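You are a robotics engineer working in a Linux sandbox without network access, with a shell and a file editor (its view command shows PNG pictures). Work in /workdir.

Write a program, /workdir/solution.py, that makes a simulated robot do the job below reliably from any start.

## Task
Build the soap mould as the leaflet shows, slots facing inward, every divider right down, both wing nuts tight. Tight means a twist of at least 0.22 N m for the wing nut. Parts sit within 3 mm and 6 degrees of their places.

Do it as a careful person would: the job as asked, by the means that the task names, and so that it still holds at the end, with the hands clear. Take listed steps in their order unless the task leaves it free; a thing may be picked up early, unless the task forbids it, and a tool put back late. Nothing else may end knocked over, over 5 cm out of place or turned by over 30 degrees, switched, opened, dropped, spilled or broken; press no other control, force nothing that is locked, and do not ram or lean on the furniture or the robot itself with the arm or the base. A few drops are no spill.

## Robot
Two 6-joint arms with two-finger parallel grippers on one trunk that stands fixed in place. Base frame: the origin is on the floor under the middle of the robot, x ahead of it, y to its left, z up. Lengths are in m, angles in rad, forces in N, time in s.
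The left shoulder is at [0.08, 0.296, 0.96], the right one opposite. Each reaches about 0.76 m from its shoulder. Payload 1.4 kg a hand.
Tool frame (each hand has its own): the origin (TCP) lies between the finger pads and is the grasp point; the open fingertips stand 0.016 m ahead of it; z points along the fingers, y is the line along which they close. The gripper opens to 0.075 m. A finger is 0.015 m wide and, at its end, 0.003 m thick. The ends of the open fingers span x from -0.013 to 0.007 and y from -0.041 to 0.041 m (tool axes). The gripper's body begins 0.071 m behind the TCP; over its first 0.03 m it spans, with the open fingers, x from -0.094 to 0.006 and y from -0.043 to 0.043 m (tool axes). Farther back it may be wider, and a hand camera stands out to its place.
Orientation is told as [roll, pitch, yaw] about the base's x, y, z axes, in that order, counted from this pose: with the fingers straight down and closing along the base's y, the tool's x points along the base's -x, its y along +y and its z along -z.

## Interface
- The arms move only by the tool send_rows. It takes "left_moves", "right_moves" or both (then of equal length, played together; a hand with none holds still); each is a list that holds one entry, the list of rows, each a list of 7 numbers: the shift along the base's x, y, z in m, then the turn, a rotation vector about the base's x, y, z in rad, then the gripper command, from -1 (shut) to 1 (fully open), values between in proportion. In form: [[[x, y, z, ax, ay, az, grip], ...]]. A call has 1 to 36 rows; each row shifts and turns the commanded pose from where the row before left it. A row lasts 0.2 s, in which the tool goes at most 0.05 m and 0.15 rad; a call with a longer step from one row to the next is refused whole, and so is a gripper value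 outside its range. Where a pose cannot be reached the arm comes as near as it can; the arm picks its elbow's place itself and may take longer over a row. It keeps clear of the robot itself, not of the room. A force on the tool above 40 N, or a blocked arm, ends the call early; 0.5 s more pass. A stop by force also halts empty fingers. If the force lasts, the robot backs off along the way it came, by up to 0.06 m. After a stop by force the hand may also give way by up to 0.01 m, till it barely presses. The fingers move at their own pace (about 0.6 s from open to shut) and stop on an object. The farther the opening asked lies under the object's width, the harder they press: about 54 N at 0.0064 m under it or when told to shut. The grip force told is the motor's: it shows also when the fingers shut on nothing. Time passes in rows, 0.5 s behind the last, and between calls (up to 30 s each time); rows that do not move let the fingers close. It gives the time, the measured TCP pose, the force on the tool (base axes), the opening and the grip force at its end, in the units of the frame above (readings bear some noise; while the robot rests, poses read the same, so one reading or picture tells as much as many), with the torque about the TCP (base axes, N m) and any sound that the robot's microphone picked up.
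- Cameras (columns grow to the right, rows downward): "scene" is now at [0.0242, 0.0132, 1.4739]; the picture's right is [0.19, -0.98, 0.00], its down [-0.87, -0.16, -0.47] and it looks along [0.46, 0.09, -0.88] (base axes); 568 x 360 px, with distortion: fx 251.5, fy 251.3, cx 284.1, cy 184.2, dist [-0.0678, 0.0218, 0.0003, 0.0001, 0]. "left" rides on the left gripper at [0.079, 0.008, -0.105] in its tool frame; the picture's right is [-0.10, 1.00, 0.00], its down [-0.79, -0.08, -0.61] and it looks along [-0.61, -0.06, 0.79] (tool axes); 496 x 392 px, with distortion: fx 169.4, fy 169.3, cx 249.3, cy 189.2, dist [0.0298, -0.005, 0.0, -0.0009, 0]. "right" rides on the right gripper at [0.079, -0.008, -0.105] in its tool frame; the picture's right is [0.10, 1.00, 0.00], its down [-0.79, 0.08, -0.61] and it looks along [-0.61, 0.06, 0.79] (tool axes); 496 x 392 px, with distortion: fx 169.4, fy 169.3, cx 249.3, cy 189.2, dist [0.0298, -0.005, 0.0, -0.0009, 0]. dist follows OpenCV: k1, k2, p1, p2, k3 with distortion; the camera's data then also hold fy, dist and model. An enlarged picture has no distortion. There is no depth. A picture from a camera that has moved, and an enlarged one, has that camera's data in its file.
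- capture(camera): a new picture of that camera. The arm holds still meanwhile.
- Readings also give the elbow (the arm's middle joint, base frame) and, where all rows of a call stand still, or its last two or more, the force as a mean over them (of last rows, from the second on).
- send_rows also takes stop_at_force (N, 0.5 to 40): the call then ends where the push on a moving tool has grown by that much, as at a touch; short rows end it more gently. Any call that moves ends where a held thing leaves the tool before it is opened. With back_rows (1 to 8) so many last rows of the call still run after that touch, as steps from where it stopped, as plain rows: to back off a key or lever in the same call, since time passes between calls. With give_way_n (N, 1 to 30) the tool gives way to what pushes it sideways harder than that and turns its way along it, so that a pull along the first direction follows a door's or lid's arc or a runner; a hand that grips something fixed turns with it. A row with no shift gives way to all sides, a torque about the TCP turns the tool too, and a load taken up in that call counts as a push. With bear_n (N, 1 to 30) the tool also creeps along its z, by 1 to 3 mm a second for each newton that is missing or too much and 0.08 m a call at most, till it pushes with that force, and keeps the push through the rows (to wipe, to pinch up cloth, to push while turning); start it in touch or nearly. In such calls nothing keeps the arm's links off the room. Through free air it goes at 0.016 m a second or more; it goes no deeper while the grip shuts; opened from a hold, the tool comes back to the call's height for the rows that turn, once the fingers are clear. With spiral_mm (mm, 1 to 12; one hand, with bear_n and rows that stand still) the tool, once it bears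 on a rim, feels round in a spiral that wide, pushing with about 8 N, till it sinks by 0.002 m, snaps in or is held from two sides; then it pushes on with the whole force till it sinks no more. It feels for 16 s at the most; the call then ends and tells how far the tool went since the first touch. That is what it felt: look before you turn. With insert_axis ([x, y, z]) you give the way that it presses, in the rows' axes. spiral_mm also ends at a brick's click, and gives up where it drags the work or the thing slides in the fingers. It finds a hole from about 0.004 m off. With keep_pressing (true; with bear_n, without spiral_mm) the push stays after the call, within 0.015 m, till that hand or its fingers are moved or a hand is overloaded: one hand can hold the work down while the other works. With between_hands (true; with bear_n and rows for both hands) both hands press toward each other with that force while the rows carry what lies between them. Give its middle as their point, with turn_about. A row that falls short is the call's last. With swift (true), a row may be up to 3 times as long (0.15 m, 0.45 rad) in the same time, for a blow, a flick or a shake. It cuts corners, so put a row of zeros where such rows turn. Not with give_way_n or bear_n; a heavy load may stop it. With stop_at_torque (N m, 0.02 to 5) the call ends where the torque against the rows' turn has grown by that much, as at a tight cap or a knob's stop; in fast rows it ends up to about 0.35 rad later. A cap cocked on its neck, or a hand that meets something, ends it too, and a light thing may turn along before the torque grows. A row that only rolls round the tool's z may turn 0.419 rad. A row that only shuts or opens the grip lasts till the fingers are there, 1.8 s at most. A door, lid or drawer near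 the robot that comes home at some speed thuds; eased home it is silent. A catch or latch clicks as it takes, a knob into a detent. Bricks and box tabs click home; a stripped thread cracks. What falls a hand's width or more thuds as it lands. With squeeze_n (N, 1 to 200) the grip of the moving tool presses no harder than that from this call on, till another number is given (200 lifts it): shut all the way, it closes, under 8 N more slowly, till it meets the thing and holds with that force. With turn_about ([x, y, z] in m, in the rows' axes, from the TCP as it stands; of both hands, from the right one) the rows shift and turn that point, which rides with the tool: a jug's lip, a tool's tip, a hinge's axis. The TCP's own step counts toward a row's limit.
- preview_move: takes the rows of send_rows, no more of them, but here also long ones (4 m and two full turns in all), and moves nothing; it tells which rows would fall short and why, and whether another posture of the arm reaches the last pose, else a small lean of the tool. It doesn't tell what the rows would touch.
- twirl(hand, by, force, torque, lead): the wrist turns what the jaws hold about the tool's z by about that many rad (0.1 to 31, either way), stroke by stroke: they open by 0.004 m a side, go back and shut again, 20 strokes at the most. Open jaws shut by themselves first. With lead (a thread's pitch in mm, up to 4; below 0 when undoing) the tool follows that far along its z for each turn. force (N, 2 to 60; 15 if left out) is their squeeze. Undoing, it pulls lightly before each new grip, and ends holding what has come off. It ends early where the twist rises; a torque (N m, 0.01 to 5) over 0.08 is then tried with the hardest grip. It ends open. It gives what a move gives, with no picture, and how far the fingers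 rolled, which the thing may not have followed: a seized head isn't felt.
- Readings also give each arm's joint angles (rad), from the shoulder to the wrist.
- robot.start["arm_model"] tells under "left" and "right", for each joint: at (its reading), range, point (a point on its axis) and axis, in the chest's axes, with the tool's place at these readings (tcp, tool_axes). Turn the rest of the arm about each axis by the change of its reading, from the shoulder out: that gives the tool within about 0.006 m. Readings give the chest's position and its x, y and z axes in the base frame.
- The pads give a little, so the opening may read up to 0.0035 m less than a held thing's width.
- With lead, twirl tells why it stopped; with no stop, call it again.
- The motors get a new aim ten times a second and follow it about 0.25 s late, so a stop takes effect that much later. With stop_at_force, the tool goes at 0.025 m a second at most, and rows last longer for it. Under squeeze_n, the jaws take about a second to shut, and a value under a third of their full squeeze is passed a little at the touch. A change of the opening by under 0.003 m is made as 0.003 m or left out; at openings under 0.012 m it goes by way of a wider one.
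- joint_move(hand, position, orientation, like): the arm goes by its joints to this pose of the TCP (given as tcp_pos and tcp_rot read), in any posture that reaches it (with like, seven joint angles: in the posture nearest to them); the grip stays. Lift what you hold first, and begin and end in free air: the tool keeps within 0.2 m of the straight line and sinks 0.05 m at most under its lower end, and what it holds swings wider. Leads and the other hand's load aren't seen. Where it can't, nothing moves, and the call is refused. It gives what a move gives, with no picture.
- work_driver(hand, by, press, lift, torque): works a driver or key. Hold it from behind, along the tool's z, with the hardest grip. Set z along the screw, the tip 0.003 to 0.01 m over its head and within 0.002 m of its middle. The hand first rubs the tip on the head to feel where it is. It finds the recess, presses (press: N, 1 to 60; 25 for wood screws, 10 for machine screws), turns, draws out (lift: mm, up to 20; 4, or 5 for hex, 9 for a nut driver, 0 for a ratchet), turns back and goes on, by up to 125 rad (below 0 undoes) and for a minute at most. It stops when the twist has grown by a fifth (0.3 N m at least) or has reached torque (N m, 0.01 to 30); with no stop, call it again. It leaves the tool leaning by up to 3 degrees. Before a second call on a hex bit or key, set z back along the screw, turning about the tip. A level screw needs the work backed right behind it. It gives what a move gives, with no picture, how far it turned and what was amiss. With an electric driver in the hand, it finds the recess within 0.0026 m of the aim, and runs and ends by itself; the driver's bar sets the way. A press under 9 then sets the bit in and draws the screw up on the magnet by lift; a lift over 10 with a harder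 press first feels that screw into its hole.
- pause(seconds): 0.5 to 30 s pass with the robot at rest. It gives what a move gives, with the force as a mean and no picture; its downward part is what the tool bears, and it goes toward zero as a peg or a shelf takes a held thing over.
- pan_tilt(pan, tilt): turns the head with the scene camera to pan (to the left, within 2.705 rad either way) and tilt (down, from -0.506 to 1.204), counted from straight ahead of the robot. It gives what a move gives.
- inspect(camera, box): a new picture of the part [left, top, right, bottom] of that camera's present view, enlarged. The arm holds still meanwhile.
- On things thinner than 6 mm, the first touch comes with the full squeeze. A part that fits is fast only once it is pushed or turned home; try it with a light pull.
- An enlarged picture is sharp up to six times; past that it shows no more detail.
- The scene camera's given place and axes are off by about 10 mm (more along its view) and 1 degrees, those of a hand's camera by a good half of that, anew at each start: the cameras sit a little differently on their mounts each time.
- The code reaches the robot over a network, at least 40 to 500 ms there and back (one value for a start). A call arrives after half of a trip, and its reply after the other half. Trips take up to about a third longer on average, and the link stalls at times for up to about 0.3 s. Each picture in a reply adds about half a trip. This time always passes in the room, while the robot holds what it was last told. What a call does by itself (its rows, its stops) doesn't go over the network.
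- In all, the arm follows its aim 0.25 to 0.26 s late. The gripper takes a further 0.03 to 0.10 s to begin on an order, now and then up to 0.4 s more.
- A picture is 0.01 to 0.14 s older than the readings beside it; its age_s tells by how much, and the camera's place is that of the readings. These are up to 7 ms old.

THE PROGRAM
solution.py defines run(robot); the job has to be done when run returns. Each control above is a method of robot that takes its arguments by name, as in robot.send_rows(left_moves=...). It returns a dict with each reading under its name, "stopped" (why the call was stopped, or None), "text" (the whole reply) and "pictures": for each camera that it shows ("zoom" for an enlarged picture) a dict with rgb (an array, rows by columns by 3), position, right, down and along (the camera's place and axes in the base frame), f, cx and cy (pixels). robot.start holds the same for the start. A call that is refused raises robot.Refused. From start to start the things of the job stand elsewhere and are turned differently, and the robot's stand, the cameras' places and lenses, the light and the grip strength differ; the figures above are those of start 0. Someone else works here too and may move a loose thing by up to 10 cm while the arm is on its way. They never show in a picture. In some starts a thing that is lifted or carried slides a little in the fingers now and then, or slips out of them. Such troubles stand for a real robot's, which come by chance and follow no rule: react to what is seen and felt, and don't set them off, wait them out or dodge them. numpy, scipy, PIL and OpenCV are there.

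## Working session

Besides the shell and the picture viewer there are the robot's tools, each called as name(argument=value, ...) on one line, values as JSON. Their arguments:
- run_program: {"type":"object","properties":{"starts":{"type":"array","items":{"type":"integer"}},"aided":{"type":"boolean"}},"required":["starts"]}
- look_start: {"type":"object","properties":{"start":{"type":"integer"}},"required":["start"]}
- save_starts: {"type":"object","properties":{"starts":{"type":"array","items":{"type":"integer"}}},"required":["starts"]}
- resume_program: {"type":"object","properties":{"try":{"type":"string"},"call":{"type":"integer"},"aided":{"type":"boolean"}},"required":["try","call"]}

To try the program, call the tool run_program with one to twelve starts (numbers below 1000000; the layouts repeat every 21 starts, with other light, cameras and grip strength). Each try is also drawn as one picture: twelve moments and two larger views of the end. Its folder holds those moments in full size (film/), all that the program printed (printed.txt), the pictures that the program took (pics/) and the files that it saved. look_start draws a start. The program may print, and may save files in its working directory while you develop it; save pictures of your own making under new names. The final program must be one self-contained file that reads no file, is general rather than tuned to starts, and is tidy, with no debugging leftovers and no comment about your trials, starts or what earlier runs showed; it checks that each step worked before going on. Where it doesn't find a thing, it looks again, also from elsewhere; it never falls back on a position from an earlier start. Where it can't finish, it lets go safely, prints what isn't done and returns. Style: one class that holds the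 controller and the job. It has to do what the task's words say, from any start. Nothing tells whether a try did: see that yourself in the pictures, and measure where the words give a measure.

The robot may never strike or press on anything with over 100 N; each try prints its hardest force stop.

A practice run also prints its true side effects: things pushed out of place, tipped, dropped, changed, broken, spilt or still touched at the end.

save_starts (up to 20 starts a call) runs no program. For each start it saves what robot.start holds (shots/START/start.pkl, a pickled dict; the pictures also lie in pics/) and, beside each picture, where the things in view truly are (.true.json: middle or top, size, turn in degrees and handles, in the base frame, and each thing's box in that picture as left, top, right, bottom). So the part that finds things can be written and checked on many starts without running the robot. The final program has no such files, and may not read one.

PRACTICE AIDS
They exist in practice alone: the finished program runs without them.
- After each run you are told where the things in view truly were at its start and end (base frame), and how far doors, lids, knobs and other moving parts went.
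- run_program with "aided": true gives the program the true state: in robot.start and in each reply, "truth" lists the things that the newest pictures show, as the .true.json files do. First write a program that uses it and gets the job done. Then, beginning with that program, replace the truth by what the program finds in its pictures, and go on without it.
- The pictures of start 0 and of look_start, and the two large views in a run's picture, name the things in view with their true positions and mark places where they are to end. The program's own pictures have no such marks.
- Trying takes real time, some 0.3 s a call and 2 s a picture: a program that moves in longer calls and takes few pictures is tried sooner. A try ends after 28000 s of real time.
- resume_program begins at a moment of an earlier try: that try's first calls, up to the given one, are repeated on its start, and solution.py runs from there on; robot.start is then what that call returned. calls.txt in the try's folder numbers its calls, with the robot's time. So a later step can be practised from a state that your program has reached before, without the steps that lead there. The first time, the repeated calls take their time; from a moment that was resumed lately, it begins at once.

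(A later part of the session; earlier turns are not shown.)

run_program(starts=[44,45,55,52,27,30,25,33,35,36,37,39])

```text
start 44: the program ran to its end; ended at 1920 s after 1013 calls; force stops 0; side effects: none; picture: runs/048_start44/film.png
truly, at the start (base frame, m): mould base middle [0.484, 0.043, 0.784], turned -67.0 degrees; long mould side middle [0.331, 0.451, 0.764], turned -87.0 degrees; short mould end middle [0.461, 0.245, 0.76], turned 172.0 degrees; clamp bar middle [0.296, 0.04, 0.748], turned -28.0 degrees; long mould side middle [0.375, 0.37, 0.764], turned 90.0 degrees; short mould end middle [0.531, 0.402, 0.76], turned 175.0 degrees; clamp bar middle [0.483, 0.304, 0.748], turned 89.0 degrees; long divider middle [0.531, -0.247, 0.764], turned -106.0 degrees; cross divider middle [0.433, -0.22, 0.773], turned -106.0 degrees; cross divider middle [0.466, -0.229, 0.773], turned -106.0 degrees; cross divider middle [0.499, -0.238, 0.773], turned -106.0 degrees; wing nut middle [0.322, -0.099, 0.747], turned 31.0 degrees; wing nut middle [0.363, -0.262, 0.747], turned -178.0 degrees; divider block middle [0.482, -0.234, 0.747], turned -106.0 degrees
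truly, at the end (base frame, m): mould base middle [0.354, 0.019, 0.784], turned -99.0 degrees; long mould side middle [0.407, 0.011, 0.778], turned 81.0 degrees; short mould end middle [0.368, 0.11, 0.782], turned 171.0 degrees; clamp bar middle [0.371, 0.127, 0.804], turned -98.0 degrees; long mould side middle [0.302, 0.027, 0.778], turned -99.0 degrees; short mould end middle [0.34, -0.072, 0.782], turned -9.0 degrees; clamp bar middle [0.337, -0.091, 0.804], turned 81.0 degrees; long divider middle [0.355, 0.019, 0.78], turned -99.0 degrees; cross divider middle [0.362, 0.063, 0.789], turned 171.0 degrees; cross divider middle [0.355, 0.019, 0.789], turned 171.0 degrees; cross divider middle [0.348, -0.025, 0.789], turned 171.0 degrees; wing nut middle [0.337, -0.09, 0.822], turned -114.0 degrees; wing nut middle [0.372, 0.127, 0.822], turned -27.0 degrees; divider block middle [0.48, -0.233, 0.747], turned -106.0 degrees
102 0.93/76 0.98/130 0.17/22 0.95/134 0.62/49 shift [-1.6  0.6 -0.4] fix [ 0.1 -0.   0. ] held [ 1.5  0.5  0.  -0.3 -0.   0.3]
  twist 11 0.283 friction 0.05 lag 2.1
#226 look l BASE z1.8 0.93/308 1.00/73 0.93/116 0.54/99 0.88/117 0.93/159 0.93/153 0.95/176 0.50/120 0.93/84 0.95/129 0.24/26 0.97/144 0.31/38 shift [-0.3  0.1  0. ] fix [-0.  0.  0.] held [ 0.3 -0.6  0.   0.2 -0.  -0. ]
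  twist 3 0.243 friction 0.05 lag 1.8
#227 look l BASE z1.8 0.80/252 0.95/86 0.88/114 0.95/110 0.84/98 0.93/163 0.89/144 0.96/203 0.17/115 1.00/57 0.93/128 0.07/16 0.96/132 0.24/31 shift [-0.  -0.3  0.1] fix [ 0.  0. -0.] held [ 0.2  0.  -0.  -0.  -0.  -0. ]
  twist -5 0.16 friction 0.05 lag 1.3
  twist -13 0.363 friction 0.05 lag 2.4
#228 look l BASE z1.7 0.64/207 0.96/71 0.90/92 0.89/99 0.56/65 0.89/170 0.79/71 0.94/202 0.44/143 0.89/42 0.91/114 0.10/19 1.00/117 0.27/38 shift [-0.3  0.3 -0.2] fix [-0.  0. -0.] held [-0.3  0.2 -0.  -0.  -0.   0.1]
== saved wing nut call 1011 t 1916.2
The mould is built.

start 45: the program ran to its end; ended at 1934 s after 917 calls; force stops 0; side effects: none; picture: runs/048_start45/film.png
truly, at the start (base frame, m): mould base middle [0.559, 0.067, 0.784], turned 100.0 degrees; long mould side middle [0.349, 0.492, 0.764], turned 87.0 degrees; short mould end middle [0.513, 0.309, 0.76], turned -157.0 degrees; clamp bar middle [0.367, 0.098, 0.748], turned -18.0 degrees; long mould side middle [0.405, 0.33, 0.764], turned -83.0 degrees; short mould end middle [0.624, 0.283, 0.76], turned -60.0 degrees; clamp bar middle [0.559, 0.427, 0.748], turned -13.0 degrees; long divider middle [0.578, -0.242, 0.764], turned -64.0 degrees; cross divider middle [0.486, -0.286, 0.773], turned -64.0 degrees; cross divider middle [0.517, -0.271, 0.773], turned -64.0 degrees; cross divider middle [0.547, -0.257, 0.773], turned -64.0 degrees; wing nut middle [0.415, -0.088, 0.747], turned -81.0 degrees; wing nut middle [0.335, -0.309, 0.747], turned -109.0 degrees; divider block middle [0.532, -0.264, 0.747], turned -64.0 degrees
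truly, at the end (base frame, m): mould base middle [0.367, -0.008, 0.784], turned 88.0 degrees; long mould side middle [0.314, -0.007, 0.778], turned -92.0 degrees; short mould end middle [0.37, 0.084, 0.782], turned 178.0 degrees; clamp bar middle [0.37, 0.102, 0.804], turned 89.0 degrees; long mould side middle [0.42, -0.009, 0.778], turned 88.0 degrees; short mould end middle [0.364, -0.1, 0.782], turned -1.0 degrees; clamp bar middle [0.364, -0.117, 0.804], turned -91.0 degrees; long divider middle [0.367, -0.008, 0.78], turned 88.0 degrees; cross divider middle [0.369, 0.037, 0.789], turned -1.0 degrees; cross divider middle [0.367, -0.008, 0.789], turned -1.0 degrees; cross divider middle [0.365, -0.052, 0.789], turned 179.0 degrees; wing nut middle [0.37, 0.102, 0.822], turned -30.0 degrees; wing nut middle [0.363, -0.118, 0.822], turned -114.0 degrees; divider block middle [0.529, -0.265, 0.747], turned -64.0 degrees
0.00/0 0.00/0 1.00/21 0.95/120 0.00/0 0.84/93 0.00/0 0.63/112 0.00/0 shift [-1.2 -1.4 -0.5] fix [-0. -0.  0.]
  nut 0.0 [  0.   -0.3   1.    0.1   0.  -87.8] [ 0.4  0.4 -1.6 -0.3  0.   0.2] width 0.0137
  twist 41 0.07 friction 0.08 lag 1.9
  twist 33 0.107 friction 0.08 lag 2.0
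  twist 25 0.15 friction 0.08 lag 2.3
  twist 17 0.233 friction 0.08 lag 2.4
  twist 9 0.203 friction 0.08 lag 2.4
  twist 1 0.163 friction 0.08 lag 2.1
  twist -7 0.337 friction 0.08 lag 3.1
#201 look l BASE z1.7 0.67/226 1.00/43 0.91/76 0.67/71 0.76/69 0.98/184 0.92/58 0.97/170 0.96/168 1.00/32 0.51/83 0.29/35 0.60/94 0.20/28 shift [-1.8  1.1 -0.5] fix [ 0. -0.  0.] held [ 0.1  0.4 -0.  -0.   0.  -0.1]
  twist -15 0.41 friction 0.08 lag 3.3
#202 look l BASE z1.7 0.59/201 1.00/6 0.97/58 0.00/54 0.51/64 0.90/192 0.97/66 0.98/182 0.96/113 0.92/29 0.21/53 0.25/35 1.00/133 0.18/34 shift [ 0.   0.  -0.1] fix [ 0. -0.  0.] held [ 0.2  0.5 -0.  -0.2  0.  -0.1]
== saved wing nut call 915 t 1930.3
The mould is built.

start 55: the program ran to its end; ended at 2209 s after 1040 calls; force stops 0; side effects: none; picture: runs/048_start55/film.png
truly, at the start (base frame, m): mould base middle [0.496, 0.146, 0.784], turned 9.0 degrees; long mould side middle [0.426, 0.417, 0.764], turned 99.0 degrees; short mould end middle [0.63, 0.326, 0.76], turned -73.0 degrees; clamp bar middle [0.627, 0.01, 0.748], turned -95.0 degrees; long mould side middle [0.507, 0.504, 0.764], turned 87.0 degrees; short mould end middle [0.686, 0.53, 0.76], turned -101.0 degrees; clamp bar middle [0.572, 0.456, 0.748], turned -178.0 degrees; long divider middle [0.563, -0.115, 0.764], turned -64.0 degrees; cross divider middle [0.472, -0.159, 0.773], turned -64.0 degrees; cross divider middle [0.502, -0.144, 0.773], turned -64.0 degrees; cross divider middle [0.533, -0.13, 0.773], turned -64.0 degrees; wing nut middle [0.363, -0.077, 0.747], turned 27.0 degrees; wing nut middle [0.373, -0.214, 0.747], turned 77.0 degrees; divider block middle [0.518, -0.137, 0.747], turned -64.0 degrees
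truly, at the end (base frame, m): mould base middle [0.399, 0.067, 0.784], turned 87.0 degrees; long mould side middle [0.346, 0.07, 0.778], turned -93.0 degrees; short mould end middle [0.394, -0.025, 0.782], turned -3.0 degrees; clamp bar middle [0.394, -0.042, 0.804], turned -92.0 degrees; long mould side middle [0.452, 0.065, 0.778], turned 87.0 degrees; short mould end middle [0.404, 0.159, 0.782], turned 177.0 degrees; clamp bar middle [0.404, 0.178, 0.804], turned -92.0 degrees; long divider middle [0.399, 0.067, 0.78], turned 87.0 degrees; cross divider middle [0.401, 0.112, 0.789], turned 177.0 degrees; cross divider middle [0.399, 0.068, 0.789], turned -2.0 degrees; cross divider middle [0.396, 0.023, 0.789], turned -2.0 degrees; wing nut middle [0.404, 0.177, 0.822], turned 116.0 degrees; wing nut middle [0.394, -0.043, 0.822], turned -108.0 degrees
 0.  -0.1  0.1] width 0.0137
  twist -14 0.127 friction 0.07 lag 1.4
  twist -22 0.177 friction 0.07 lag 2.0
  twist -30 0.25 friction 0.07 lag 2.3
#221 look l BASE z1.7 0.40/187 1.00/15 0.88/59 0.00/50 0.53/63 0.97/180 0.96/58 0.98/131 0.97/180 0.42/56 0.92/30 0.55/75 0.00/29 0.70/66 shift [-0.9  0.8 -0.3] fix [ 0.1 -0.   0. ] held [-0.4  0.3 -0.  -0.2  0.   0.1]
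  twist -38 0.207 friction 0.07 lag 2.5
  twist -46 0.16 friction 0.07 lag 2.0
  twist -54 0.273 friction 0.07 lag 2.5
#222 look l BASE z1.9 0.80/186 1.00/2 0.00/9 1.00/35 0.19/35 0.57/81 1.00/58 0.00/6 1.00/198 0.00/0 0.67/34 0.00/0 0.43/55 0.17/25 shift [ 0.6  0.6 -0.2] fix [ 0. -0.  0.] held [-0.7 -0.3 -0.   0.   0.  -0. ]
  twist -62 0.353 friction 0.07 lag 2.9
#223 look l BASE z1.9 0.82/173 1.00/19 0.00/9 0.00/32 0.15/31 0.78/72 0.97/59 0.00/0 0.97/199 0.00/0 0.78/37 0.00/0 0.59/76 0.18/20 shift [0.3 0.1 0. ] fix [ 0. -0.  0.] held [ 0.2  0.4  0.  -0.1  0.   0. ]
== saved wing nut call 1038 t 2203.6
The mould is built.

start 52: the program ran to its end; ended at 2508 s after 1170 calls; force stops 0; side effects: none; picture: runs/048_start52/film.png
truly, at the start (base frame, m): mould base middle [0.465, -0.114, 0.784], turned -92.0 degrees; long mould side middle [0.467, 0.287, 0.764], turned -94.0 degrees; short mould end middle [0.691, 0.075, 0.76], turned -113.0 degrees; clamp bar middle [0.421, 0.14, 0.748], turned -175.0 degrees; long mould side middle [0.532, 0.237, 0.764], turned 95.0 degrees; short mould end middle [0.405, 0.301, 0.76], turned 65.0 degrees; clamp bar middle [0.685, 0.204, 0.748], turned 48.0 degrees; long divider middle [0.685, -0.37, 0.764], turned -96.0 degrees; cross divider middle [0.584, -0.359, 0.773], turned -96.0 degrees; cross divider middle [0.618, -0.363, 0.773], turned -96.0 degrees; cross divider middle [0.652, -0.366, 0.773], turned -96.0 degrees; wing nut middle [0.5, -0.374, 0.747], turned -165.0 degrees; wing nut middle [0.514, -0.502, 0.747], turned 151.0 degrees; divider block middle [0.635, -0.364, 0.747], turned -96.0 degrees
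truly, at the end (base frame, m): mould base middle [0.455, -0.007, 0.784], turned -87.0 degrees; long mould side middle [0.402, -0.009, 0.778], turned -87.0 degrees; short mould end middle [0.46, -0.099, 0.782], turned 3.0 degrees; clamp bar middle [0.45, 0.103, 0.804], turned -87.0 degrees; long mould side middle [0.508, -0.004, 0.778], turned 93.0 degrees; short mould end middle [0.451, 0.085, 0.782], turned -177.0 degrees; clamp bar middle [0.46, -0.116, 0.804], turned 93.0 degrees; long divider middle [0.455, -0.007, 0.78], turned 92.0 degrees; cross divider middle [0.454, 0.038, 0.789], turned -177.0 degrees; cross divider middle [0.456, -0.007, 0.789], turned -177.0 degrees; cross divider middle [0.457, -0.051, 0.789], turned -177.0 degrees; wing nut middle [0.46, -0.117, 0.822], turned -117.0 degrees; wing nut middle [0.45, 0.103, 0.822], turned 57.0 degrees
  0.]
  nut 0.0 [  0.1  -0.4   0.8   0.1   0.1 -80.2] [-0.3 -0.  -1.4  0.  -0.   0.1] width 0.0138
  twist 99 0.247 friction 0.08 lag 2.2
#243 look l BASE z1.4 0.00/111 0.94/67 0.50/1 0.90/86 0.94/101 0.96/64 1.00/121 0.97/192 0.00/0 0.83/119 0.00/0 0.96/92 0.00/0 0.62/39 shift [-1.4 -0.7 -0.4] fix [ 0.1  0.  -0. ] held [-0.8  0.1 -0.  -0.1 -0.   0.4]
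  twist 91 0.19 friction 0.08 lag 2.1
  twist 83 0.167 friction 0.08 lag 2.0
  twist 75 0.33 friction 0.08 lag 2.7
#244 look l BASE z1.5 1.00/121 0.89/83 0.88/82 0.87/114 0.85/128 1.00/64 0.98/150 0.98/153 0.00/0 1.00/131 0.00/0 0.56/85 0.00/0 0.08/28 shift [-0.3  0.4 -0.6] fix [ 0.1 -0.  -0. ] held [-0.7  0.3 -0.  -0.1 -0.   0.1]
  twist 67 0.477 friction 0.08 lag 3.3
#245 look l BASE z1.5 1.00/121 0.95/95 0.91/109 0.88/123 0.92/138 0.82/76 1.00/173 0.93/130 0.00/0 0.97/128 1.00/9 0.53/74 0.00/0 0.08/34 shift [ 2.  -0.1 -1.5] fix [ 0. -0. -0.] held [ 0.1  0.1  0.  -0.1  0.   0.1]
== saved wing nut call 1168 t 2503.4
The mould is built.

start 27: the program ran to its end; ended at 2038 s after 1048 calls; force stops 0; side effects: none; picture: runs/048_start27/film.png
truly, at the start (base frame, m): mould base middle [0.606, 0.121, 0.784], turned 99.0 degrees; long mould side middle [0.416, 0.419, 0.764], turned -94.0 degrees; short mould end middle [0.565, 0.299, 0.76], turned -9.0 degrees; clamp bar middle [0.414, 0.038, 0.748], turned -117.0 degrees; long mould side middle [0.583, 0.376, 0.764], turned -178.0 degrees; short mould end middle [0.405, 0.158, 0.76], turned 69.0 degrees; clamp bar middle [0.559, 0.481, 0.748], turned -93.0 degrees; long divider middle [0.576, -0.235, 0.764], turned -70.0 degrees; cross divider middle [0.48, -0.27, 0.773], turned -70.0 degrees; cross divider middle [0.512, -0.258, 0.773], turned -70.0 degrees; cross divider middle [0.544, -0.247, 0.773], turned -70.0 degrees; wing nut middle [0.465, -0.058, 0.747], turned 33.0 degrees; wing nut middle [0.411, -0.196, 0.747], turned -159.0 degrees; divider block middle [0.528, -0.253, 0.747], turned -70.0 degrees
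truly, at the end (base frame, m): mould base middle [0.409, 0.014, 0.784], turned 87.0 degrees; long mould side middle [0.462, 0.011, 0.778], turned 87.0 degrees; short mould end middle [0.404, -0.078, 0.782], turned -3.0 degrees; clamp bar middle [0.402, -0.096, 0.804], turned -92.0 degrees; long mould side middle [0.356, 0.017, 0.778], turned -93.0 degrees; short mould end middle [0.415, 0.106, 0.782], turned 177.0 degrees; clamp bar middle [0.416, 0.123, 0.804], turned -93.0 degrees; long divider middle [0.41, 0.014, 0.78], turned 87.0 degrees; cross divider middle [0.412, 0.059, 0.789], turned -3.0 degrees; cross divider middle [0.41, 0.014, 0.789], turned -3.0 degrees; cross divider middle [0.407, -0.03, 0.789], turned -3.0 degrees; wing nut middle [0.415, 0.124, 0.822], turned 145.0 degrees; wing nut middle [0.402, -0.096, 0.822], turned -109.0 degrees; divider block middle [0.525, -0.254, 0.747], turned -71.0 degrees
  -0.  -90.3] [ 0.2 -0.1 -1.2  0.1 -0.  -0. ] width 0.0139
  twist 12 0.14 friction 0.08 lag 1.7
  twist 4 0.22 friction 0.08 lag 2.1
  twist -4 0.28 friction 0.08 lag 2.2
#235 look l BASE z1.7 0.70/341 0.97/54 0.92/110 0.92/107 0.78/78 0.97/82 0.94/176 0.94/204 0.93/155 1.00/45 0.67/101 0.12/27 0.92/136 0.44/48 shift [-0.6  1.  -0.2] fix [ 0.1 -0.  -0. ] held [ 0.7  0.9 -0.  -0.3  0.   0.1]
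  twist -12 0.21 friction 0.08 lag 2.3
  twist -20 0.267 friction 0.08 lag 2.4
#236 look l BASE z1.7 0.65/213 1.00/26 0.94/60 0.00/60 0.44/60 0.96/60 0.96/181 0.96/127 1.00/182 1.00/33 0.62/63 0.09/35 0.99/144 0.22/32 shift [0.2 0.1 0. ] fix [ 0.  0. -0.] held [-0.5  0.2 -0.  -0.1 -0.   0.1]
  twist -28 0.387 friction 0.08 lag 3.1
#237 look l BASE z1.7 0.70/212 0.00/0 1.00/31 0.00/37 0.50/57 0.97/69 0.97/186 0.96/98 1.00/194 0.90/27 0.25/26 0.09/30 1.00/27 0.10/22 shift [ 0.1  0.3 -0.1] fix [ 0. -0.  0.] held [-0.2 -0.4  0.   0.1  0.   0. ]
== saved wing nut call 1046 t 2034.3
The mould is built.

start 30: the program ran to its end; ended at 2511 s after 1217 calls; force stops 0; side effects: none; picture: runs/048_start30/film.png
truly, at the start (base frame, m): mould base middle [0.546, 0.106, 0.784], turned 84.0 degrees; long mould side middle [0.388, 0.424, 0.764], turned -106.0 degrees; short mould end middle [0.645, 0.436, 0.76], turned 95.0 degrees; clamp bar middle [0.372, 0.122, 0.748], turned 31.0 degrees; long mould side middle [0.458, 0.392, 0.764], turned 93.0 degrees; short mould end middle [0.721, 0.38, 0.76], turned 93.0 degrees; clamp bar middle [0.519, 0.417, 0.748], turned 7.0 degrees; long divider middle [0.612, -0.168, 0.764], turned -72.0 degrees; cross divider middle [0.515, -0.199, 0.773], turned -72.0 degrees; cross divider middle [0.547, -0.189, 0.773], turned -72.0 degrees; cross divider middle [0.58, -0.178, 0.773], turned -72.0 degrees; wing nut middle [0.425, -0.152, 0.747], turned 78.0 degrees; wing nut middle [0.41, -0.294, 0.747], turned -153.0 degrees; divider block middle [0.564, -0.184, 0.747], turned -72.0 degrees
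truly, at the end (base frame, m): mould base middle [0.399, 0.027, 0.784], turned 86.0 degrees; long mould side middle [0.451, 0.023, 0.778], turned 86.0 degrees; short mould end middle [0.406, 0.119, 0.782], turned 176.0 degrees; clamp bar middle [0.391, -0.083, 0.804], turned 86.0 degrees; long mould side middle [0.345, 0.031, 0.778], turned -94.0 degrees; short mould end middle [0.392, -0.065, 0.782], turned -4.0 degrees; clamp bar middle [0.406, 0.136, 0.804], turned -94.0 degrees; long divider middle [0.399, 0.027, 0.78], turned 86.0 degrees; cross divider middle [0.402, 0.071, 0.789], turned -4.0 degrees; cross divider middle [0.399, 0.026, 0.789], turned 176.0 degrees; cross divider middle [0.396, -0.017, 0.789], turned -4.0 degrees; wing nut middle [0.407, 0.137, 0.822], turned 103.0 degrees; wing nut middle [0.39, -0.082, 0.822], turned 41.0 degrees; divider block middle [0.564, -0.183, 0.747], turned -73.0 degrees
.7 -0.  -0.2  0. ] width 0.0137
#273 look l NUT z4.5 0.00/34 1.00/14 0.00/0 0.00/0 0.00/0 1.00/18 0.50/1 0.00/0 0.98/138 0.00/0 0.80/104 0.00/0 0.62/111 shift [-0.1 -0.2  0.1] fix [0. 0. 0.]
  nut 0.0 [  0.2   0.2   1.3  -0.   -0.  -88.9] [-0.7 -0.3 -1.6 -0.3  0.1 -0. ] width 0.0138
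  twist -24 0.09 friction 0.07 lag 1.7
  twist -32 0.167 friction 0.07 lag 2.2
  twist -40 0.21 friction 0.07 lag 1.9
  twist -48 0.257 friction 0.07 lag 2.3
#274 look l BASE z2.0 0.58/153 1.00/15 0.91/18 0.00/26 0.50/33 1.00/62 0.93/86 0.00/0 1.00/193 0.00/0 0.95/38 0.00/0 0.42/36 0.19/27 shift [-1.9 -0.3 -1.1] fix [ 0. -0.  0.] held [ 0.9  0.5  0.  -0.1  0.  -0. ]
  twist -56 0.187 friction 0.07 lag 2.4
  twist -64 0.29 friction 0.07 lag 2.1
#275 look l BASE z1.9 0.67/205 1.00/5 0.83/20 0.00/31 0.75/41 0.63/87 0.93/54 0.00/0 1.00/196 0.00/0 0.78/35 0.00/0 0.09/25 0.29/26 shift [-5.8 -2.4 -3. ] fix [ 0. -0.  0.] held [-0.6 -0.5  0.   0.   0.   0.1]
== saved wing nut call 1215 t 2505.4
The mould is built.

start 25: the program ran to its end; ended at 2459 s after 1191 calls; force stops 0; side effects: none; picture: runs/048_start25/film.png
truly, at the start (base frame, m): mould base middle [0.581, 0.177, 0.784], turned 94.0 degrees; long mould side middle [0.386, 0.482, 0.764], turned 93.0 degrees; short mould end middle [0.428, 0.183, 0.76], turned 106.0 degrees; clamp bar middle [0.423, -0.092, 0.748], turned 175.0 degrees; long mould side middle [0.457, 0.382, 0.764], turned 84.0 degrees; short mould end middle [0.554, 0.383, 0.76], turned 59.0 degrees; clamp bar middle [0.712, 0.425, 0.748], turned -31.0 degrees; long divider middle [0.58, -0.146, 0.764], turned -74.0 degrees; cross divider middle [0.482, -0.174, 0.773], turned -74.0 degrees; cross divider middle [0.515, -0.164, 0.773], turned -74.0 degrees; cross divider middle [0.547, -0.155, 0.773], turned -74.0 degrees; wing nut middle [0.44, 0.034, 0.747], turned 110.0 degrees; wing nut middle [0.33, -0.118, 0.747], turned 136.0 degrees; divider block middle [0.531, -0.16, 0.747], turned -74.0 degrees
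truly, at the end (base frame, m): mould base middle [0.358, 0.084, 0.784], turned 93.0 degrees; long mould side middle [0.411, 0.086, 0.778], turned 93.0 degrees; short mould end middle [0.354, 0.175, 0.782], turned -177.0 degrees; clamp bar middle [0.363, -0.026, 0.804], turned 93.0 degrees; long mould side middle [0.305, 0.081, 0.778], turned -87.0 degrees; short mould end middle [0.363, -0.008, 0.782], turned 3.0 degrees; clamp bar middle [0.353, 0.193, 0.804], turned -87.0 degrees; long divider middle [0.359, 0.083, 0.78], turned 93.0 degrees; cross divider middle [0.356, 0.128, 0.789], turned 3.0 degrees; cross divider middle [0.358, 0.084, 0.789], turned 3.0 degrees; cross divider middle [0.36, 0.039, 0.789], turned 3.0 degrees; wing nut middle [0.353, 0.194, 0.822], turned -166.0 degrees; wing nut middle [0.363, -0.026, 0.822], turned -98.0 degrees; divider block middle [0.531, -0.16, 0.747], turned -73.0 degrees
1.00/15 0.50/2 0.00/0 0.97/136 0.00/0 0.85/105 0.00/0 0.63/103 shift [-0.6 -0.6 -0.4] fix [ 0.  0. -0.]
  nut 0.0 [  0.3   0.2   1.3  -0.1  -0.  -88.1] [-0.4 -0.3 -2.  -0.2  0.1 -0.1] width 0.0136
  twist 72 0.083 friction 0.07 lag 1.3
  twist 64 0.123 friction 0.07 lag 1.4
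  twist 56 0.177 friction 0.07 lag 1.6
  twist 48 0.217 friction 0.07 lag 1.9
  twist 40 0.257 friction 0.07 lag 2.1
#265 look l BASE z1.6 0.95/166 0.94/103 0.89/112 0.93/122 0.91/125 0.93/165 0.90/115 0.87/38 1.00/99 0.00/24 0.98/89 0.00/0 0.54/47 0.56/43 shift [-1.6  0.8 -0.3] fix [ 0. -0. -0.] held [ 1.5  0.8  0.  -0.3 -0.   0.3]
  twist 32 0.2 friction 0.07 lag 2.1
  twist 24 0.17 friction 0.07 lag 1.7
  twist 16 0.353 friction 0.07 lag 2.2
#266 look l BASE z1.7 0.88/240 0.91/77 0.90/115 0.64/107 0.88/118 1.00/141 0.96/160 0.94/179 0.65/119 1.00/117 0.93/79 0.47/79 0.14/30 0.18/21 shift [0.4 0.6 0.1] fix [ 0. -0. -0.] held [ 1.5 -0.4  0.   0.1 -0.   0.1]
== saved wing nut call 1189 t 2455.2
The mould is built.

start 33: the program ran to its end; ended at 2277 s after 937 calls; force stops 0; side effects: none; picture: runs/048_start33/film.png
truly, at the start (base frame, m): mould base middle [0.467, 0.055, 0.784], turned -74.0 degrees; long mould side middle [0.255, 0.232, 0.764], turned -97.0 degrees; short mould end middle [0.632, 0.437, 0.76], turned 88.0 degrees; clamp bar middle [0.312, -0.019, 0.748], turned -6.0 degrees; long mould side middle [0.507, 0.274, 0.764], turned -178.0 degrees; short mould end middle [0.49, 0.505, 0.76], turned -167.0 degrees; clamp bar middle [0.51, 0.37, 0.748], turned -125.0 degrees; long divider middle [0.408, -0.258, 0.764], turned -104.0 degrees; cross divider middle [0.309, -0.233, 0.773], turned -104.0 degrees; cross divider middle [0.342, -0.241, 0.773], turned -104.0 degrees; cross divider middle [0.375, -0.25, 0.773], turned -104.0 degrees; wing nut middle [0.324, -0.131, 0.747], turned 138.0 degrees; wing nut middle [0.262, -0.135, 0.747], turned -119.0 degrees; divider block middle [0.358, -0.245, 0.747], turned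 -104.0 degrees
truly, at the end (base frame, m): mould base middle [0.372, 0.02, 0.784], turned -86.0 degrees; long mould side middle [0.319, 0.016, 0.778], turned -86.0 degrees; short mould end middle [0.379, -0.072, 0.782], turned 5.0 degrees; clamp bar middle [0.363, 0.131, 0.804], turned 95.0 degrees; long mould side middle [0.425, 0.025, 0.778], turned 94.0 degrees; short mould end middle [0.365, 0.112, 0.782], turned -176.0 degrees; clamp bar middle [0.381, -0.09, 0.804], turned -85.0 degrees; long divider middle [0.372, 0.02, 0.78], turned -86.0 degrees; cross divider middle [0.368, 0.065, 0.789], turned -175.0 degrees; cross divider middle [0.371, 0.02, 0.789], turned -175.0 degrees; cross divider middle [0.375, -0.025, 0.789], turned -175.0 degrees; wing nut middle [0.364, 0.13, 0.822], turned 6.0 degrees; wing nut middle [0.38, -0.09, 0.822], turned -113.0 degrees; divider block middle [0.357, -0.246, 0.747], turned -105.0 degrees
0 0.00/0 1.00/15 0.94/132 0.00/0 0.82/97 0.00/0 0.69/122 0.00/0 shift [-0.9  0.  -0. ] fix [ 0.  0. -0.]
  nut 0.0 [  0.4   0.1   1.1  -0.1   0.  -87.3] [-0.3 -0.1 -2.2 -0.2  0.1 -0.1] width 0.0138
  twist 72 0.08 friction 0.06 lag 1.6
  twist 64 0.093 friction 0.06 lag 2.1
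  twist 56 0.127 friction 0.06 lag 2.1
  twist 48 0.213 friction 0.06 lag 2.5
  twist 40 0.157 friction 0.06 lag 2.2
  twist 32 0.18 friction 0.06 lag 2.3
  twist 24 0.283 friction 0.06 lag 2.6
#208 look l BASE z1.8 0.92/233 0.89/76 0.20/66 0.88/116 0.77/104 0.94/150 0.94/147 0.78/67 0.61/127 0.83/73 0.98/115 0.35/35 0.28/62 0.10/21 shift [-1.2  1.8 -0.5] fix [ 0.1 -0.  -0. ] held [-0.6  0.1 -0.  -0.1 -0.   0. ]
  twist 16 0.373 friction 0.06 lag 3.2
#209 look l BASE z1.9 0.89/274 0.89/73 0.17/61 0.56/98 0.81/100 0.91/151 0.80/142 0.50/121 0.76/131 0.91/75 1.00/109 0.26/28 0.26/62 0.15/30 shift [0.4 0.3 0. ] fix [ 0.1 -0.  -0. ] held [ 0. -0. -0. -0.  0.  0.]
== saved wing nut call 935 t 2272.6
The mould is built.

start 35: the program ran to its end; ended at 2106 s after 1097 calls; force stops 0; side effects: none; picture: runs/048_start35/film.png
truly, at the start (base frame, m): mould base middle [0.519, 0.111, 0.784], turned -85.0 degrees; long mould side middle [0.344, 0.405, 0.764], turned -115.0 degrees; short mould end middle [0.683, 0.183, 0.76], turned -90.0 degrees; clamp bar middle [0.347, 0.1, 0.748], turned 62.0 degrees; long mould side middle [0.46, 0.455, 0.764], turned 103.0 degrees; short mould end middle [0.539, 0.384, 0.76], turned 62.0 degrees; clamp bar middle [0.641, 0.468, 0.748], turned 91.0 degrees; long divider middle [0.57, -0.158, 0.764], turned -82.0 degrees; cross divider middle [0.469, -0.172, 0.773], turned -82.0 degrees; cross divider middle [0.502, -0.167, 0.773], turned -82.0 degrees; cross divider middle [0.536, -0.163, 0.773], turned -82.0 degrees; wing nut middle [0.391, -0.064, 0.747], turned 106.0 degrees; wing nut middle [0.405, -0.209, 0.747], turned 142.0 degrees; divider block middle [0.519, -0.165, 0.747], turned -82.0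 degrees
truly, at the end (base frame, m): mould base middle [0.37, 0.048, 0.784], turned -93.0 degrees; long mould side middle [0.423, 0.045, 0.778], turned 87.0 degrees; short mould end middle [0.375, 0.139, 0.782], turned 177.0 degrees; clamp bar middle [0.364, -0.062, 0.804], turned 87.0 degrees; long mould side middle [0.317, 0.051, 0.778], turned -93.0 degrees; short mould end middle [0.365, -0.044, 0.782], turned -3.0 degrees; clamp bar middle [0.376, 0.157, 0.804], turned 86.0 degrees; long divider middle [0.369, 0.048, 0.78], turned -93.0 degrees; cross divider middle [0.372, 0.092, 0.789], turned 176.0 degrees; cross divider middle [0.37, 0.048, 0.789], turned 177.0 degrees; cross divider middle [0.367, 0.003, 0.789], turned -4.0 degrees; wing nut middle [0.364, -0.061, 0.822], turned -101.0 degrees; wing nut middle [0.376, 0.158, 0.822], turned 120.0 degrees; divider block middle [0.517, -0.165, 0.747], turned -79.0 degrees
.93/60 0.98/190 0.87/111 1.00/173 0.94/52 0.94/25 0.54/75 0.10/17 0.71/73 shift [-0.2  0.4 -0.4] fix [ 0. -0.  0.] held [-0.1  0.3  0.  -0.2 -0.   0.1]
  twist -29 0.33 friction 0.07 lag 2.6
#252 look l BASE z1.7 0.65/198 0.00/0 0.00/12 0.00/15 0.46/50 0.94/67 0.93/198 1.00/85 0.98/184 1.00/26 0.85/24 0.29/8 0.18/32 0.63/63 shift [ 0.7  0.7 -0.1] fix [-0.  0.  0.] held [ 0.2  0.6 -0.  -0.2  0.   0.4]
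  twist -37 0.22 friction 0.07 lag 2.2
  twist -45 0.25 friction 0.07 lag 2.3
#253 look l BASE z1.8 0.75/210 0.00/0 0.00/0 0.00/15 0.20/31 0.88/54 0.53/77 0.00/13 1.00/198 0.00/0 0.73/28 0.00/0 0.38/44 0.17/23 shift [ 0.8  0.7 -0.2] fix [ 0. -0.  0.] held [ 0.2  0.2 -0.  -0.1  0.  -0.2]
  twist -53 0.413 friction 0.07 lag 3.0
#254 look l BASE z1.9 0.43/161 1.00/12 0.00/0 0.00/19 0.33/28 0.97/56 1.00/82 0.00/0 1.00/198 0.00/0 0.79/33 0.00/0 0.52/51 0.03/22 shift [-0.2 -0.1 -0.2] fix [ 0. -0.  0.] held [ 0.1 -0.1 -0.   0.   0.  -0. ]
== saved wing nut call 1095 t 2100.8
The mould is built.

start 36: the program ran to its end; ended at 2176 s after 1064 calls; force stops 0; side effects: none; picture: runs/048_start36/film.png
truly, at the start (base frame, m): mould base middle [0.549, -0.061, 0.784], turned 63.0 degrees; long mould side middle [0.336, 0.362, 0.764], turned -105.0 degrees; short mould end middle [0.342, 0.133, 0.76], turned -170.0 degrees; clamp bar middle [0.366, -0.023, 0.748], turned -26.0 degrees; long mould side middle [0.42, 0.326, 0.764], turned 96.0 degrees; short mould end middle [0.575, 0.177, 0.76], turned -161.0 degrees; clamp bar middle [0.531, 0.339, 0.748], turned 6.0 degrees; long divider middle [0.528, -0.362, 0.764], turned -95.0 degrees; cross divider middle [0.426, -0.353, 0.773], turned -95.0 degrees; cross divider middle [0.46, -0.356, 0.773], turned -95.0 degrees; cross divider middle [0.494, -0.359, 0.773], turned -95.0 degrees; wing nut middle [0.338, -0.265, 0.747], turned 65.0 degrees; wing nut middle [0.359, -0.458, 0.747], turned 131.0 degrees; divider block middle [0.477, -0.358, 0.747], turned -95.0 degrees
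truly, at the end (base frame, m): mould base middle [0.365, -0.005, 0.784], turned 90.0 degrees; long mould side middle [0.418, -0.006, 0.778], turned 90.0 degrees; short mould end middle [0.366, 0.087, 0.782], turned 180.0 degrees; clamp bar middle [0.365, -0.115, 0.804], turned -90.0 degrees; long mould side middle [0.312, -0.005, 0.778], turned -90.0 degrees; short mould end middle [0.365, -0.097, 0.782], turned 0.0 degrees; clamp bar middle [0.367, 0.104, 0.804], turned 90.0 degrees; long divider middle [0.366, -0.005, 0.78], turned 89.0 degrees; cross divider middle [0.366, 0.04, 0.789], turned 0.0 degrees; cross divider middle [0.365, -0.005, 0.789], turned 180.0 degrees; cross divider middle [0.365, -0.049, 0.789], turned 180.0 degrees; wing nut middle [0.365, -0.115, 0.822], turned -111.0 degrees; wing nut middle [0.366, 0.105, 0.822], turned -30.0 degrees; divider block middle [0.474, -0.357, 0.747], turned -95.0 degrees
0.00/0 1.00/24 0.00/0 0.00/0 0.98/137 0.00/0 0.84/101 0.00/0 0.67/117 shift [-0.1 -0.3  0.1] fix [ 0.  0. -0.]
  nut 0.0 [  0.2  -0.1   0.9  -0.    0.  -87.9] [-0.  -0.  -2.2 -0.1  0.2 -0.3] width 0.0139
  twist 43 0.077 friction 0.06 lag 1.5
  twist 35 0.123 friction 0.06 lag 1.4
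  twist 27 0.17 friction 0.06 lag 2.0
  twist 19 0.22 friction 0.06 lag 1.9
  twist 11 0.23 friction 0.06 lag 1.8
  twist 3 0.13 friction 0.06 lag 1.8
  twist -5 0.327 friction 0.06 lag 2.5
#237 look l BASE z1.7 0.62/155 0.83/36 0.27/54 0.10/50 0.55/60 0.88/55 0.96/170 0.95/128 1.00/171 1.00/66 1.00/39 0.52/78 0.29/28 0.28/37 shift [-0.4 -0.6 -0.5] fix [ 0. -0.  0.] held [-0.3  0.2 -0.  -0.1 -0.   0. ]
  twist -13 0.41 friction 0.06 lag 2.7
#238 look l BASE z1.8 0.62/154 0.75/22 0.22/37 0.05/38 0.34/56 0.93/66 0.96/178 0.96/95 0.96/187 0.97/50 0.88/28 0.53/97 0.32/32 0.26/38 shift [ 0.2  0.3 -0. ] fix [-0.  0.  0.] held [-0.1 -0.3  0.   0.  -0.   0.1]
== saved wing nut call 1062 t 2171.6
The mould is built.

start 37: the program ran to its end; ended at 2111 s after 1034 calls; force stops 0; side effects: none; picture: runs/048_start37/film.png
truly, at the start (base frame, m): mould base middle [0.61, 0.02, 0.784], turned -90.0 degrees; long mould side middle [0.45, 0.303, 0.764], turned 69.0 degrees; short mould end middle [0.706, 0.387, 0.76], turned 99.0 degrees; clamp bar middle [0.467, 0.076, 0.748], turned -160.0 degrees; long mould side middle [0.555, 0.378, 0.764], turned 82.0 degrees; short mould end middle [0.723, 0.175, 0.76], turned 102.0 degrees; clamp bar middle [0.646, 0.31, 0.748], turned -174.0 degrees; long divider middle [0.552, -0.234, 0.764], turned -61.0 degrees; cross divider middle [0.463, -0.283, 0.773], turned -61.0 degrees; cross divider middle [0.493, -0.267, 0.773], turned -61.0 degrees; cross divider middle [0.523, -0.25, 0.773], turned -61.0 degrees; wing nut middle [0.435, -0.101, 0.747], turned 163.0 degrees; wing nut middle [0.387, -0.283, 0.747], turned -32.0 degrees; divider block middle [0.508, -0.258, 0.747], turned -61.0 degrees
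truly, at the end (base frame, m): mould base middle [0.465, 0.025, 0.784], turned -91.0 degrees; long mould side middle [0.412, 0.026, 0.778], turned -91.0 degrees; short mould end middle [0.468, 0.117, 0.782], turned 179.0 degrees; clamp bar middle [0.468, 0.135, 0.804], turned -91.0 degrees; long mould side middle [0.519, 0.024, 0.778], turned 89.0 degrees; short mould end middle [0.463, -0.067, 0.782], turned -1.0 degrees; clamp bar middle [0.463, -0.085, 0.804], turned -91.0 degrees; long divider middle [0.466, 0.025, 0.78], turned 89.0 degrees; cross divider middle [0.467, 0.069, 0.789], turned -1.0 degrees; cross divider middle [0.466, 0.025, 0.789], turned -1.0 degrees; cross divider middle [0.464, -0.02, 0.789], turned -1.0 degrees; wing nut middle [0.468, 0.135, 0.822], turned -169.0 degrees; wing nut middle [0.463, -0.085, 0.822], turned -117.0 degrees; divider block middle [0.5, -0.263, 0.747], turned -59.0 degrees
 lag 1.5
  twist 64 0.133 friction 0.06 lag 1.3
  twist 56 0.19 friction 0.06 lag 1.6
  twist 48 0.24 friction 0.06 lag 2.2
  twist 40 0.273 friction 0.06 lag 2.2
#218 look l BASE z1.6 0.97/252 0.92/83 0.84/117 0.90/121 0.95/139 0.94/134 0.90/172 0.95/95 0.96/109 1.00/107 0.98/77 0.33/34 0.00/0 0.64/64 shift [-2.   0.7 -0.4] fix [ 0.1 -0.  -0. ] held [-0.4  1.1 -0.  -0.4  0.   0.6]
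  twist 32 0.193 friction 0.06 lag 2.1
  twist 24 0.32 friction 0.06 lag 2.4
#219 look l BASE z1.8 0.94/298 0.89/77 0.88/120 0.93/120 0.87/124 0.92/153 0.98/156 0.91/123 0.94/162 0.98/129 0.96/68 0.33/36 0.36/79 0.10/30 shift [ 0.1  0.4 -0. ] fix [ 0. -0. -0.] held [-0.1 -0.  -0.  -0.  -0.  -0. ]
  twist 16 0.41 friction 0.06 lag 2.8
#220 look l BASE z1.9 0.89/242 0.89/73 0.83/116 0.79/109 0.79/107 0.96/154 1.00/151 1.00/116 0.90/165 0.98/134 0.96/72 0.35/36 0.41/92 0.10/30 shift [ 0.5  0.3 -0.2] fix [ 0. -0. -0.] held [-0.  -0.3 -0.   0.   0.  -0.1]
== saved wing nut call 1032 t 2106.9
The mould is built.

start 39: the program ran to its end; ended at 2180 s after 1014 calls; force stops 0; side effects: none; picture: runs/048_start39/film.png
truly, at the start (base frame, m): mould base middle [0.45, 0.005, 0.784], turned -72.0 degrees; long mould side middle [0.241, 0.347, 0.764], turned -108.0 degrees; short mould end middle [0.283, 0.027, 0.76], turned 117.0 degrees; clamp bar middle [0.438, 0.214, 0.748], turned 90.0 degrees; long mould side middle [0.532, 0.401, 0.764], turned 84.0 degrees; short mould end middle [0.348, 0.487, 0.76], turned -119.0 degrees; clamp bar middle [0.373, 0.297, 0.748], turned 136.0 degrees; long divider middle [0.32, -0.295, 0.764], turned -110.0 degrees; cross divider middle [0.224, -0.26, 0.773], turned -110.0 degrees; cross divider middle [0.256, -0.272, 0.773], turned -110.0 degrees; cross divider middle [0.288, -0.283, 0.773], turned -110.0 degrees; wing nut middle [0.271, -0.129, 0.747], turned 160.0 degrees; wing nut middle [0.267, -0.419, 0.747], turned -176.0 degrees; divider block middle [0.272, -0.278, 0.747], turned -110.0 degrees; leaflet middle [0.729, 0.121, 0.873], turned -95.0 degrees
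truly, at the end (base frame, m): mould base middle [0.353, -0.015, 0.784], turned -99.0 degrees; long mould side middle [0.3, -0.008, 0.778], turned -98.0 degrees; short mould end middle [0.367, 0.076, 0.782], turned 172.0 degrees; clamp bar middle [0.337, -0.123, 0.804], turned 82.0 degrees; long mould side middle [0.406, -0.023, 0.778], turned 81.0 degrees; short mould end middle [0.339, -0.106, 0.782], turned -8.0 degrees; clamp bar middle [0.37, 0.094, 0.804], turned 82.0 degrees; long divider middle [0.354, -0.016, 0.78], turned -99.0 degrees; cross divider middle [0.36, 0.029, 0.789], turned 172.0 degrees; cross divider middle [0.353, -0.015, 0.789], turned 172.0 degrees; cross divider middle [0.347, -0.059, 0.789], turned 172.0 degrees; wing nut middle [0.369, 0.094, 0.822], turned -3.0 degrees; wing nut middle [0.337, -0.124, 0.822], turned -114.0 degrees; divider block middle [0.271, -0.277, 0.747], turned -111.0 degrees
.07 lag 1.3
  twist 64 0.097 friction 0.07 lag 1.6
  twist 56 0.15 friction 0.07 lag 1.8
  twist 48 0.197 friction 0.07 lag 2.2
  twist 40 0.27 friction 0.07 lag 2.6
#232 look l BASE z1.6 0.97/204 0.98/87 0.88/119 0.93/120 0.82/119 0.94/123 0.88/174 0.97/90 0.67/95 0.94/78 1.00/95 0.00/0 0.34/44 0.67/55 shift [-2.5 -0.4 -0.5] fix [ 0. -0. -0.] held [-0.3  1.4 -0.  -0.5 -0.   0.5]
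  twist 32 0.22 friction 0.07 lag 2.2
  twist 24 0.303 friction 0.07 lag 2.7
#233 look l BASE z1.7 0.89/242 0.94/81 0.88/118 0.69/110 0.77/114 0.92/150 0.98/153 0.92/158 0.91/111 0.93/83 0.98/133 0.53/96 0.32/42 0.09/26 shift [-0.5  0.6 -0.1] fix [ 0. -0. -0.] held [ 0.8  0.   0.  -0.1 -0.  -0.1]
  twist 16 0.423 friction 0.07 lag 3.1
#234 look l BASE z1.8 0.89/245 0.95/74 0.89/115 0.61/104 0.91/119 0.91/153 0.94/157 0.89/157 0.53/119 0.88/87 0.93/127 0.95/146 0.26/32 0.20/27 shift [ 1.  -0.1 -0.4] fix [ 0. -0. -0.] held [-0.1 -0.2 -0.  -0.  -0.  -0.1]
== saved wing nut call 1012 t 2175.6
The mould is built.
```

```bash
cd /workdir && cp -r src src_048 && for s in 44 45 55 52 27 30 25 33 35 36 37 39; do echo "== $s"; grep -n -B1 "^  in " runs/048_start$s/printed.txt | cut -c1-200; done
```

```text
== 44
71-Setback: the wing nut is no longer in its place.
72:  in Runti build > work > bring_base > set_aside > fetch > pick > approach call 117 t 170.0
== 45
== 55
== 52
409-Setback: the wing nut is no longer in its place.
410:  in Runti build > work > fasten > start_nut > set_aside > fetch > pick > approach call 601 t 1149.9
--
567-Setback: the jaws did not get round the wing nut.
568:  in Runti build > work > fasten > take_nut call 1064 t 2330.7
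== 27
== 30
121-Setback: the base is not where it was pulled to.
122:  in Runti build > work > bring_base > pull_base call 225 t 391.4
--
353-Setback: the cross divider is no longer in its place.
354:  in Runti build > work > fit_in > fetch > pick > approach call 507 t 908.3
--
544-Setback: the wing nut is no longer in its place.
545:  in Runti build > work > fasten > start_nut > fetch > pick > approach call 776 t 1410.9
== 25
111-Setback: the jaws did not get round the base.
112:  in Runti build > work > bring_base > pull_base > drag > approach call 207 t 361.6
== 33
== 35
121-Setback: the base is not where it was pulled to.
122:  in Runti build > work > bring_base > pull_base call 220 t 356.9
--
531-Setback: the wing nut slipped out of the jaws.
532:  in Runti build > work > fasten > start_nut > set_aside > fetch > pick > slide > glide > send call 821 t 1510.8
== 36
482-Setback: the wing nut did not stay as it was set down.
483:  in Runti build > work > fasten > start_nut > set_aside > put_down call 800 t 1575.3
== 37
== 39
78-Setback: the wing nut did not stay as it was set down.
79:  in Runti build > work > bring_base > set_aside > put_down call 135 t 237.8
```

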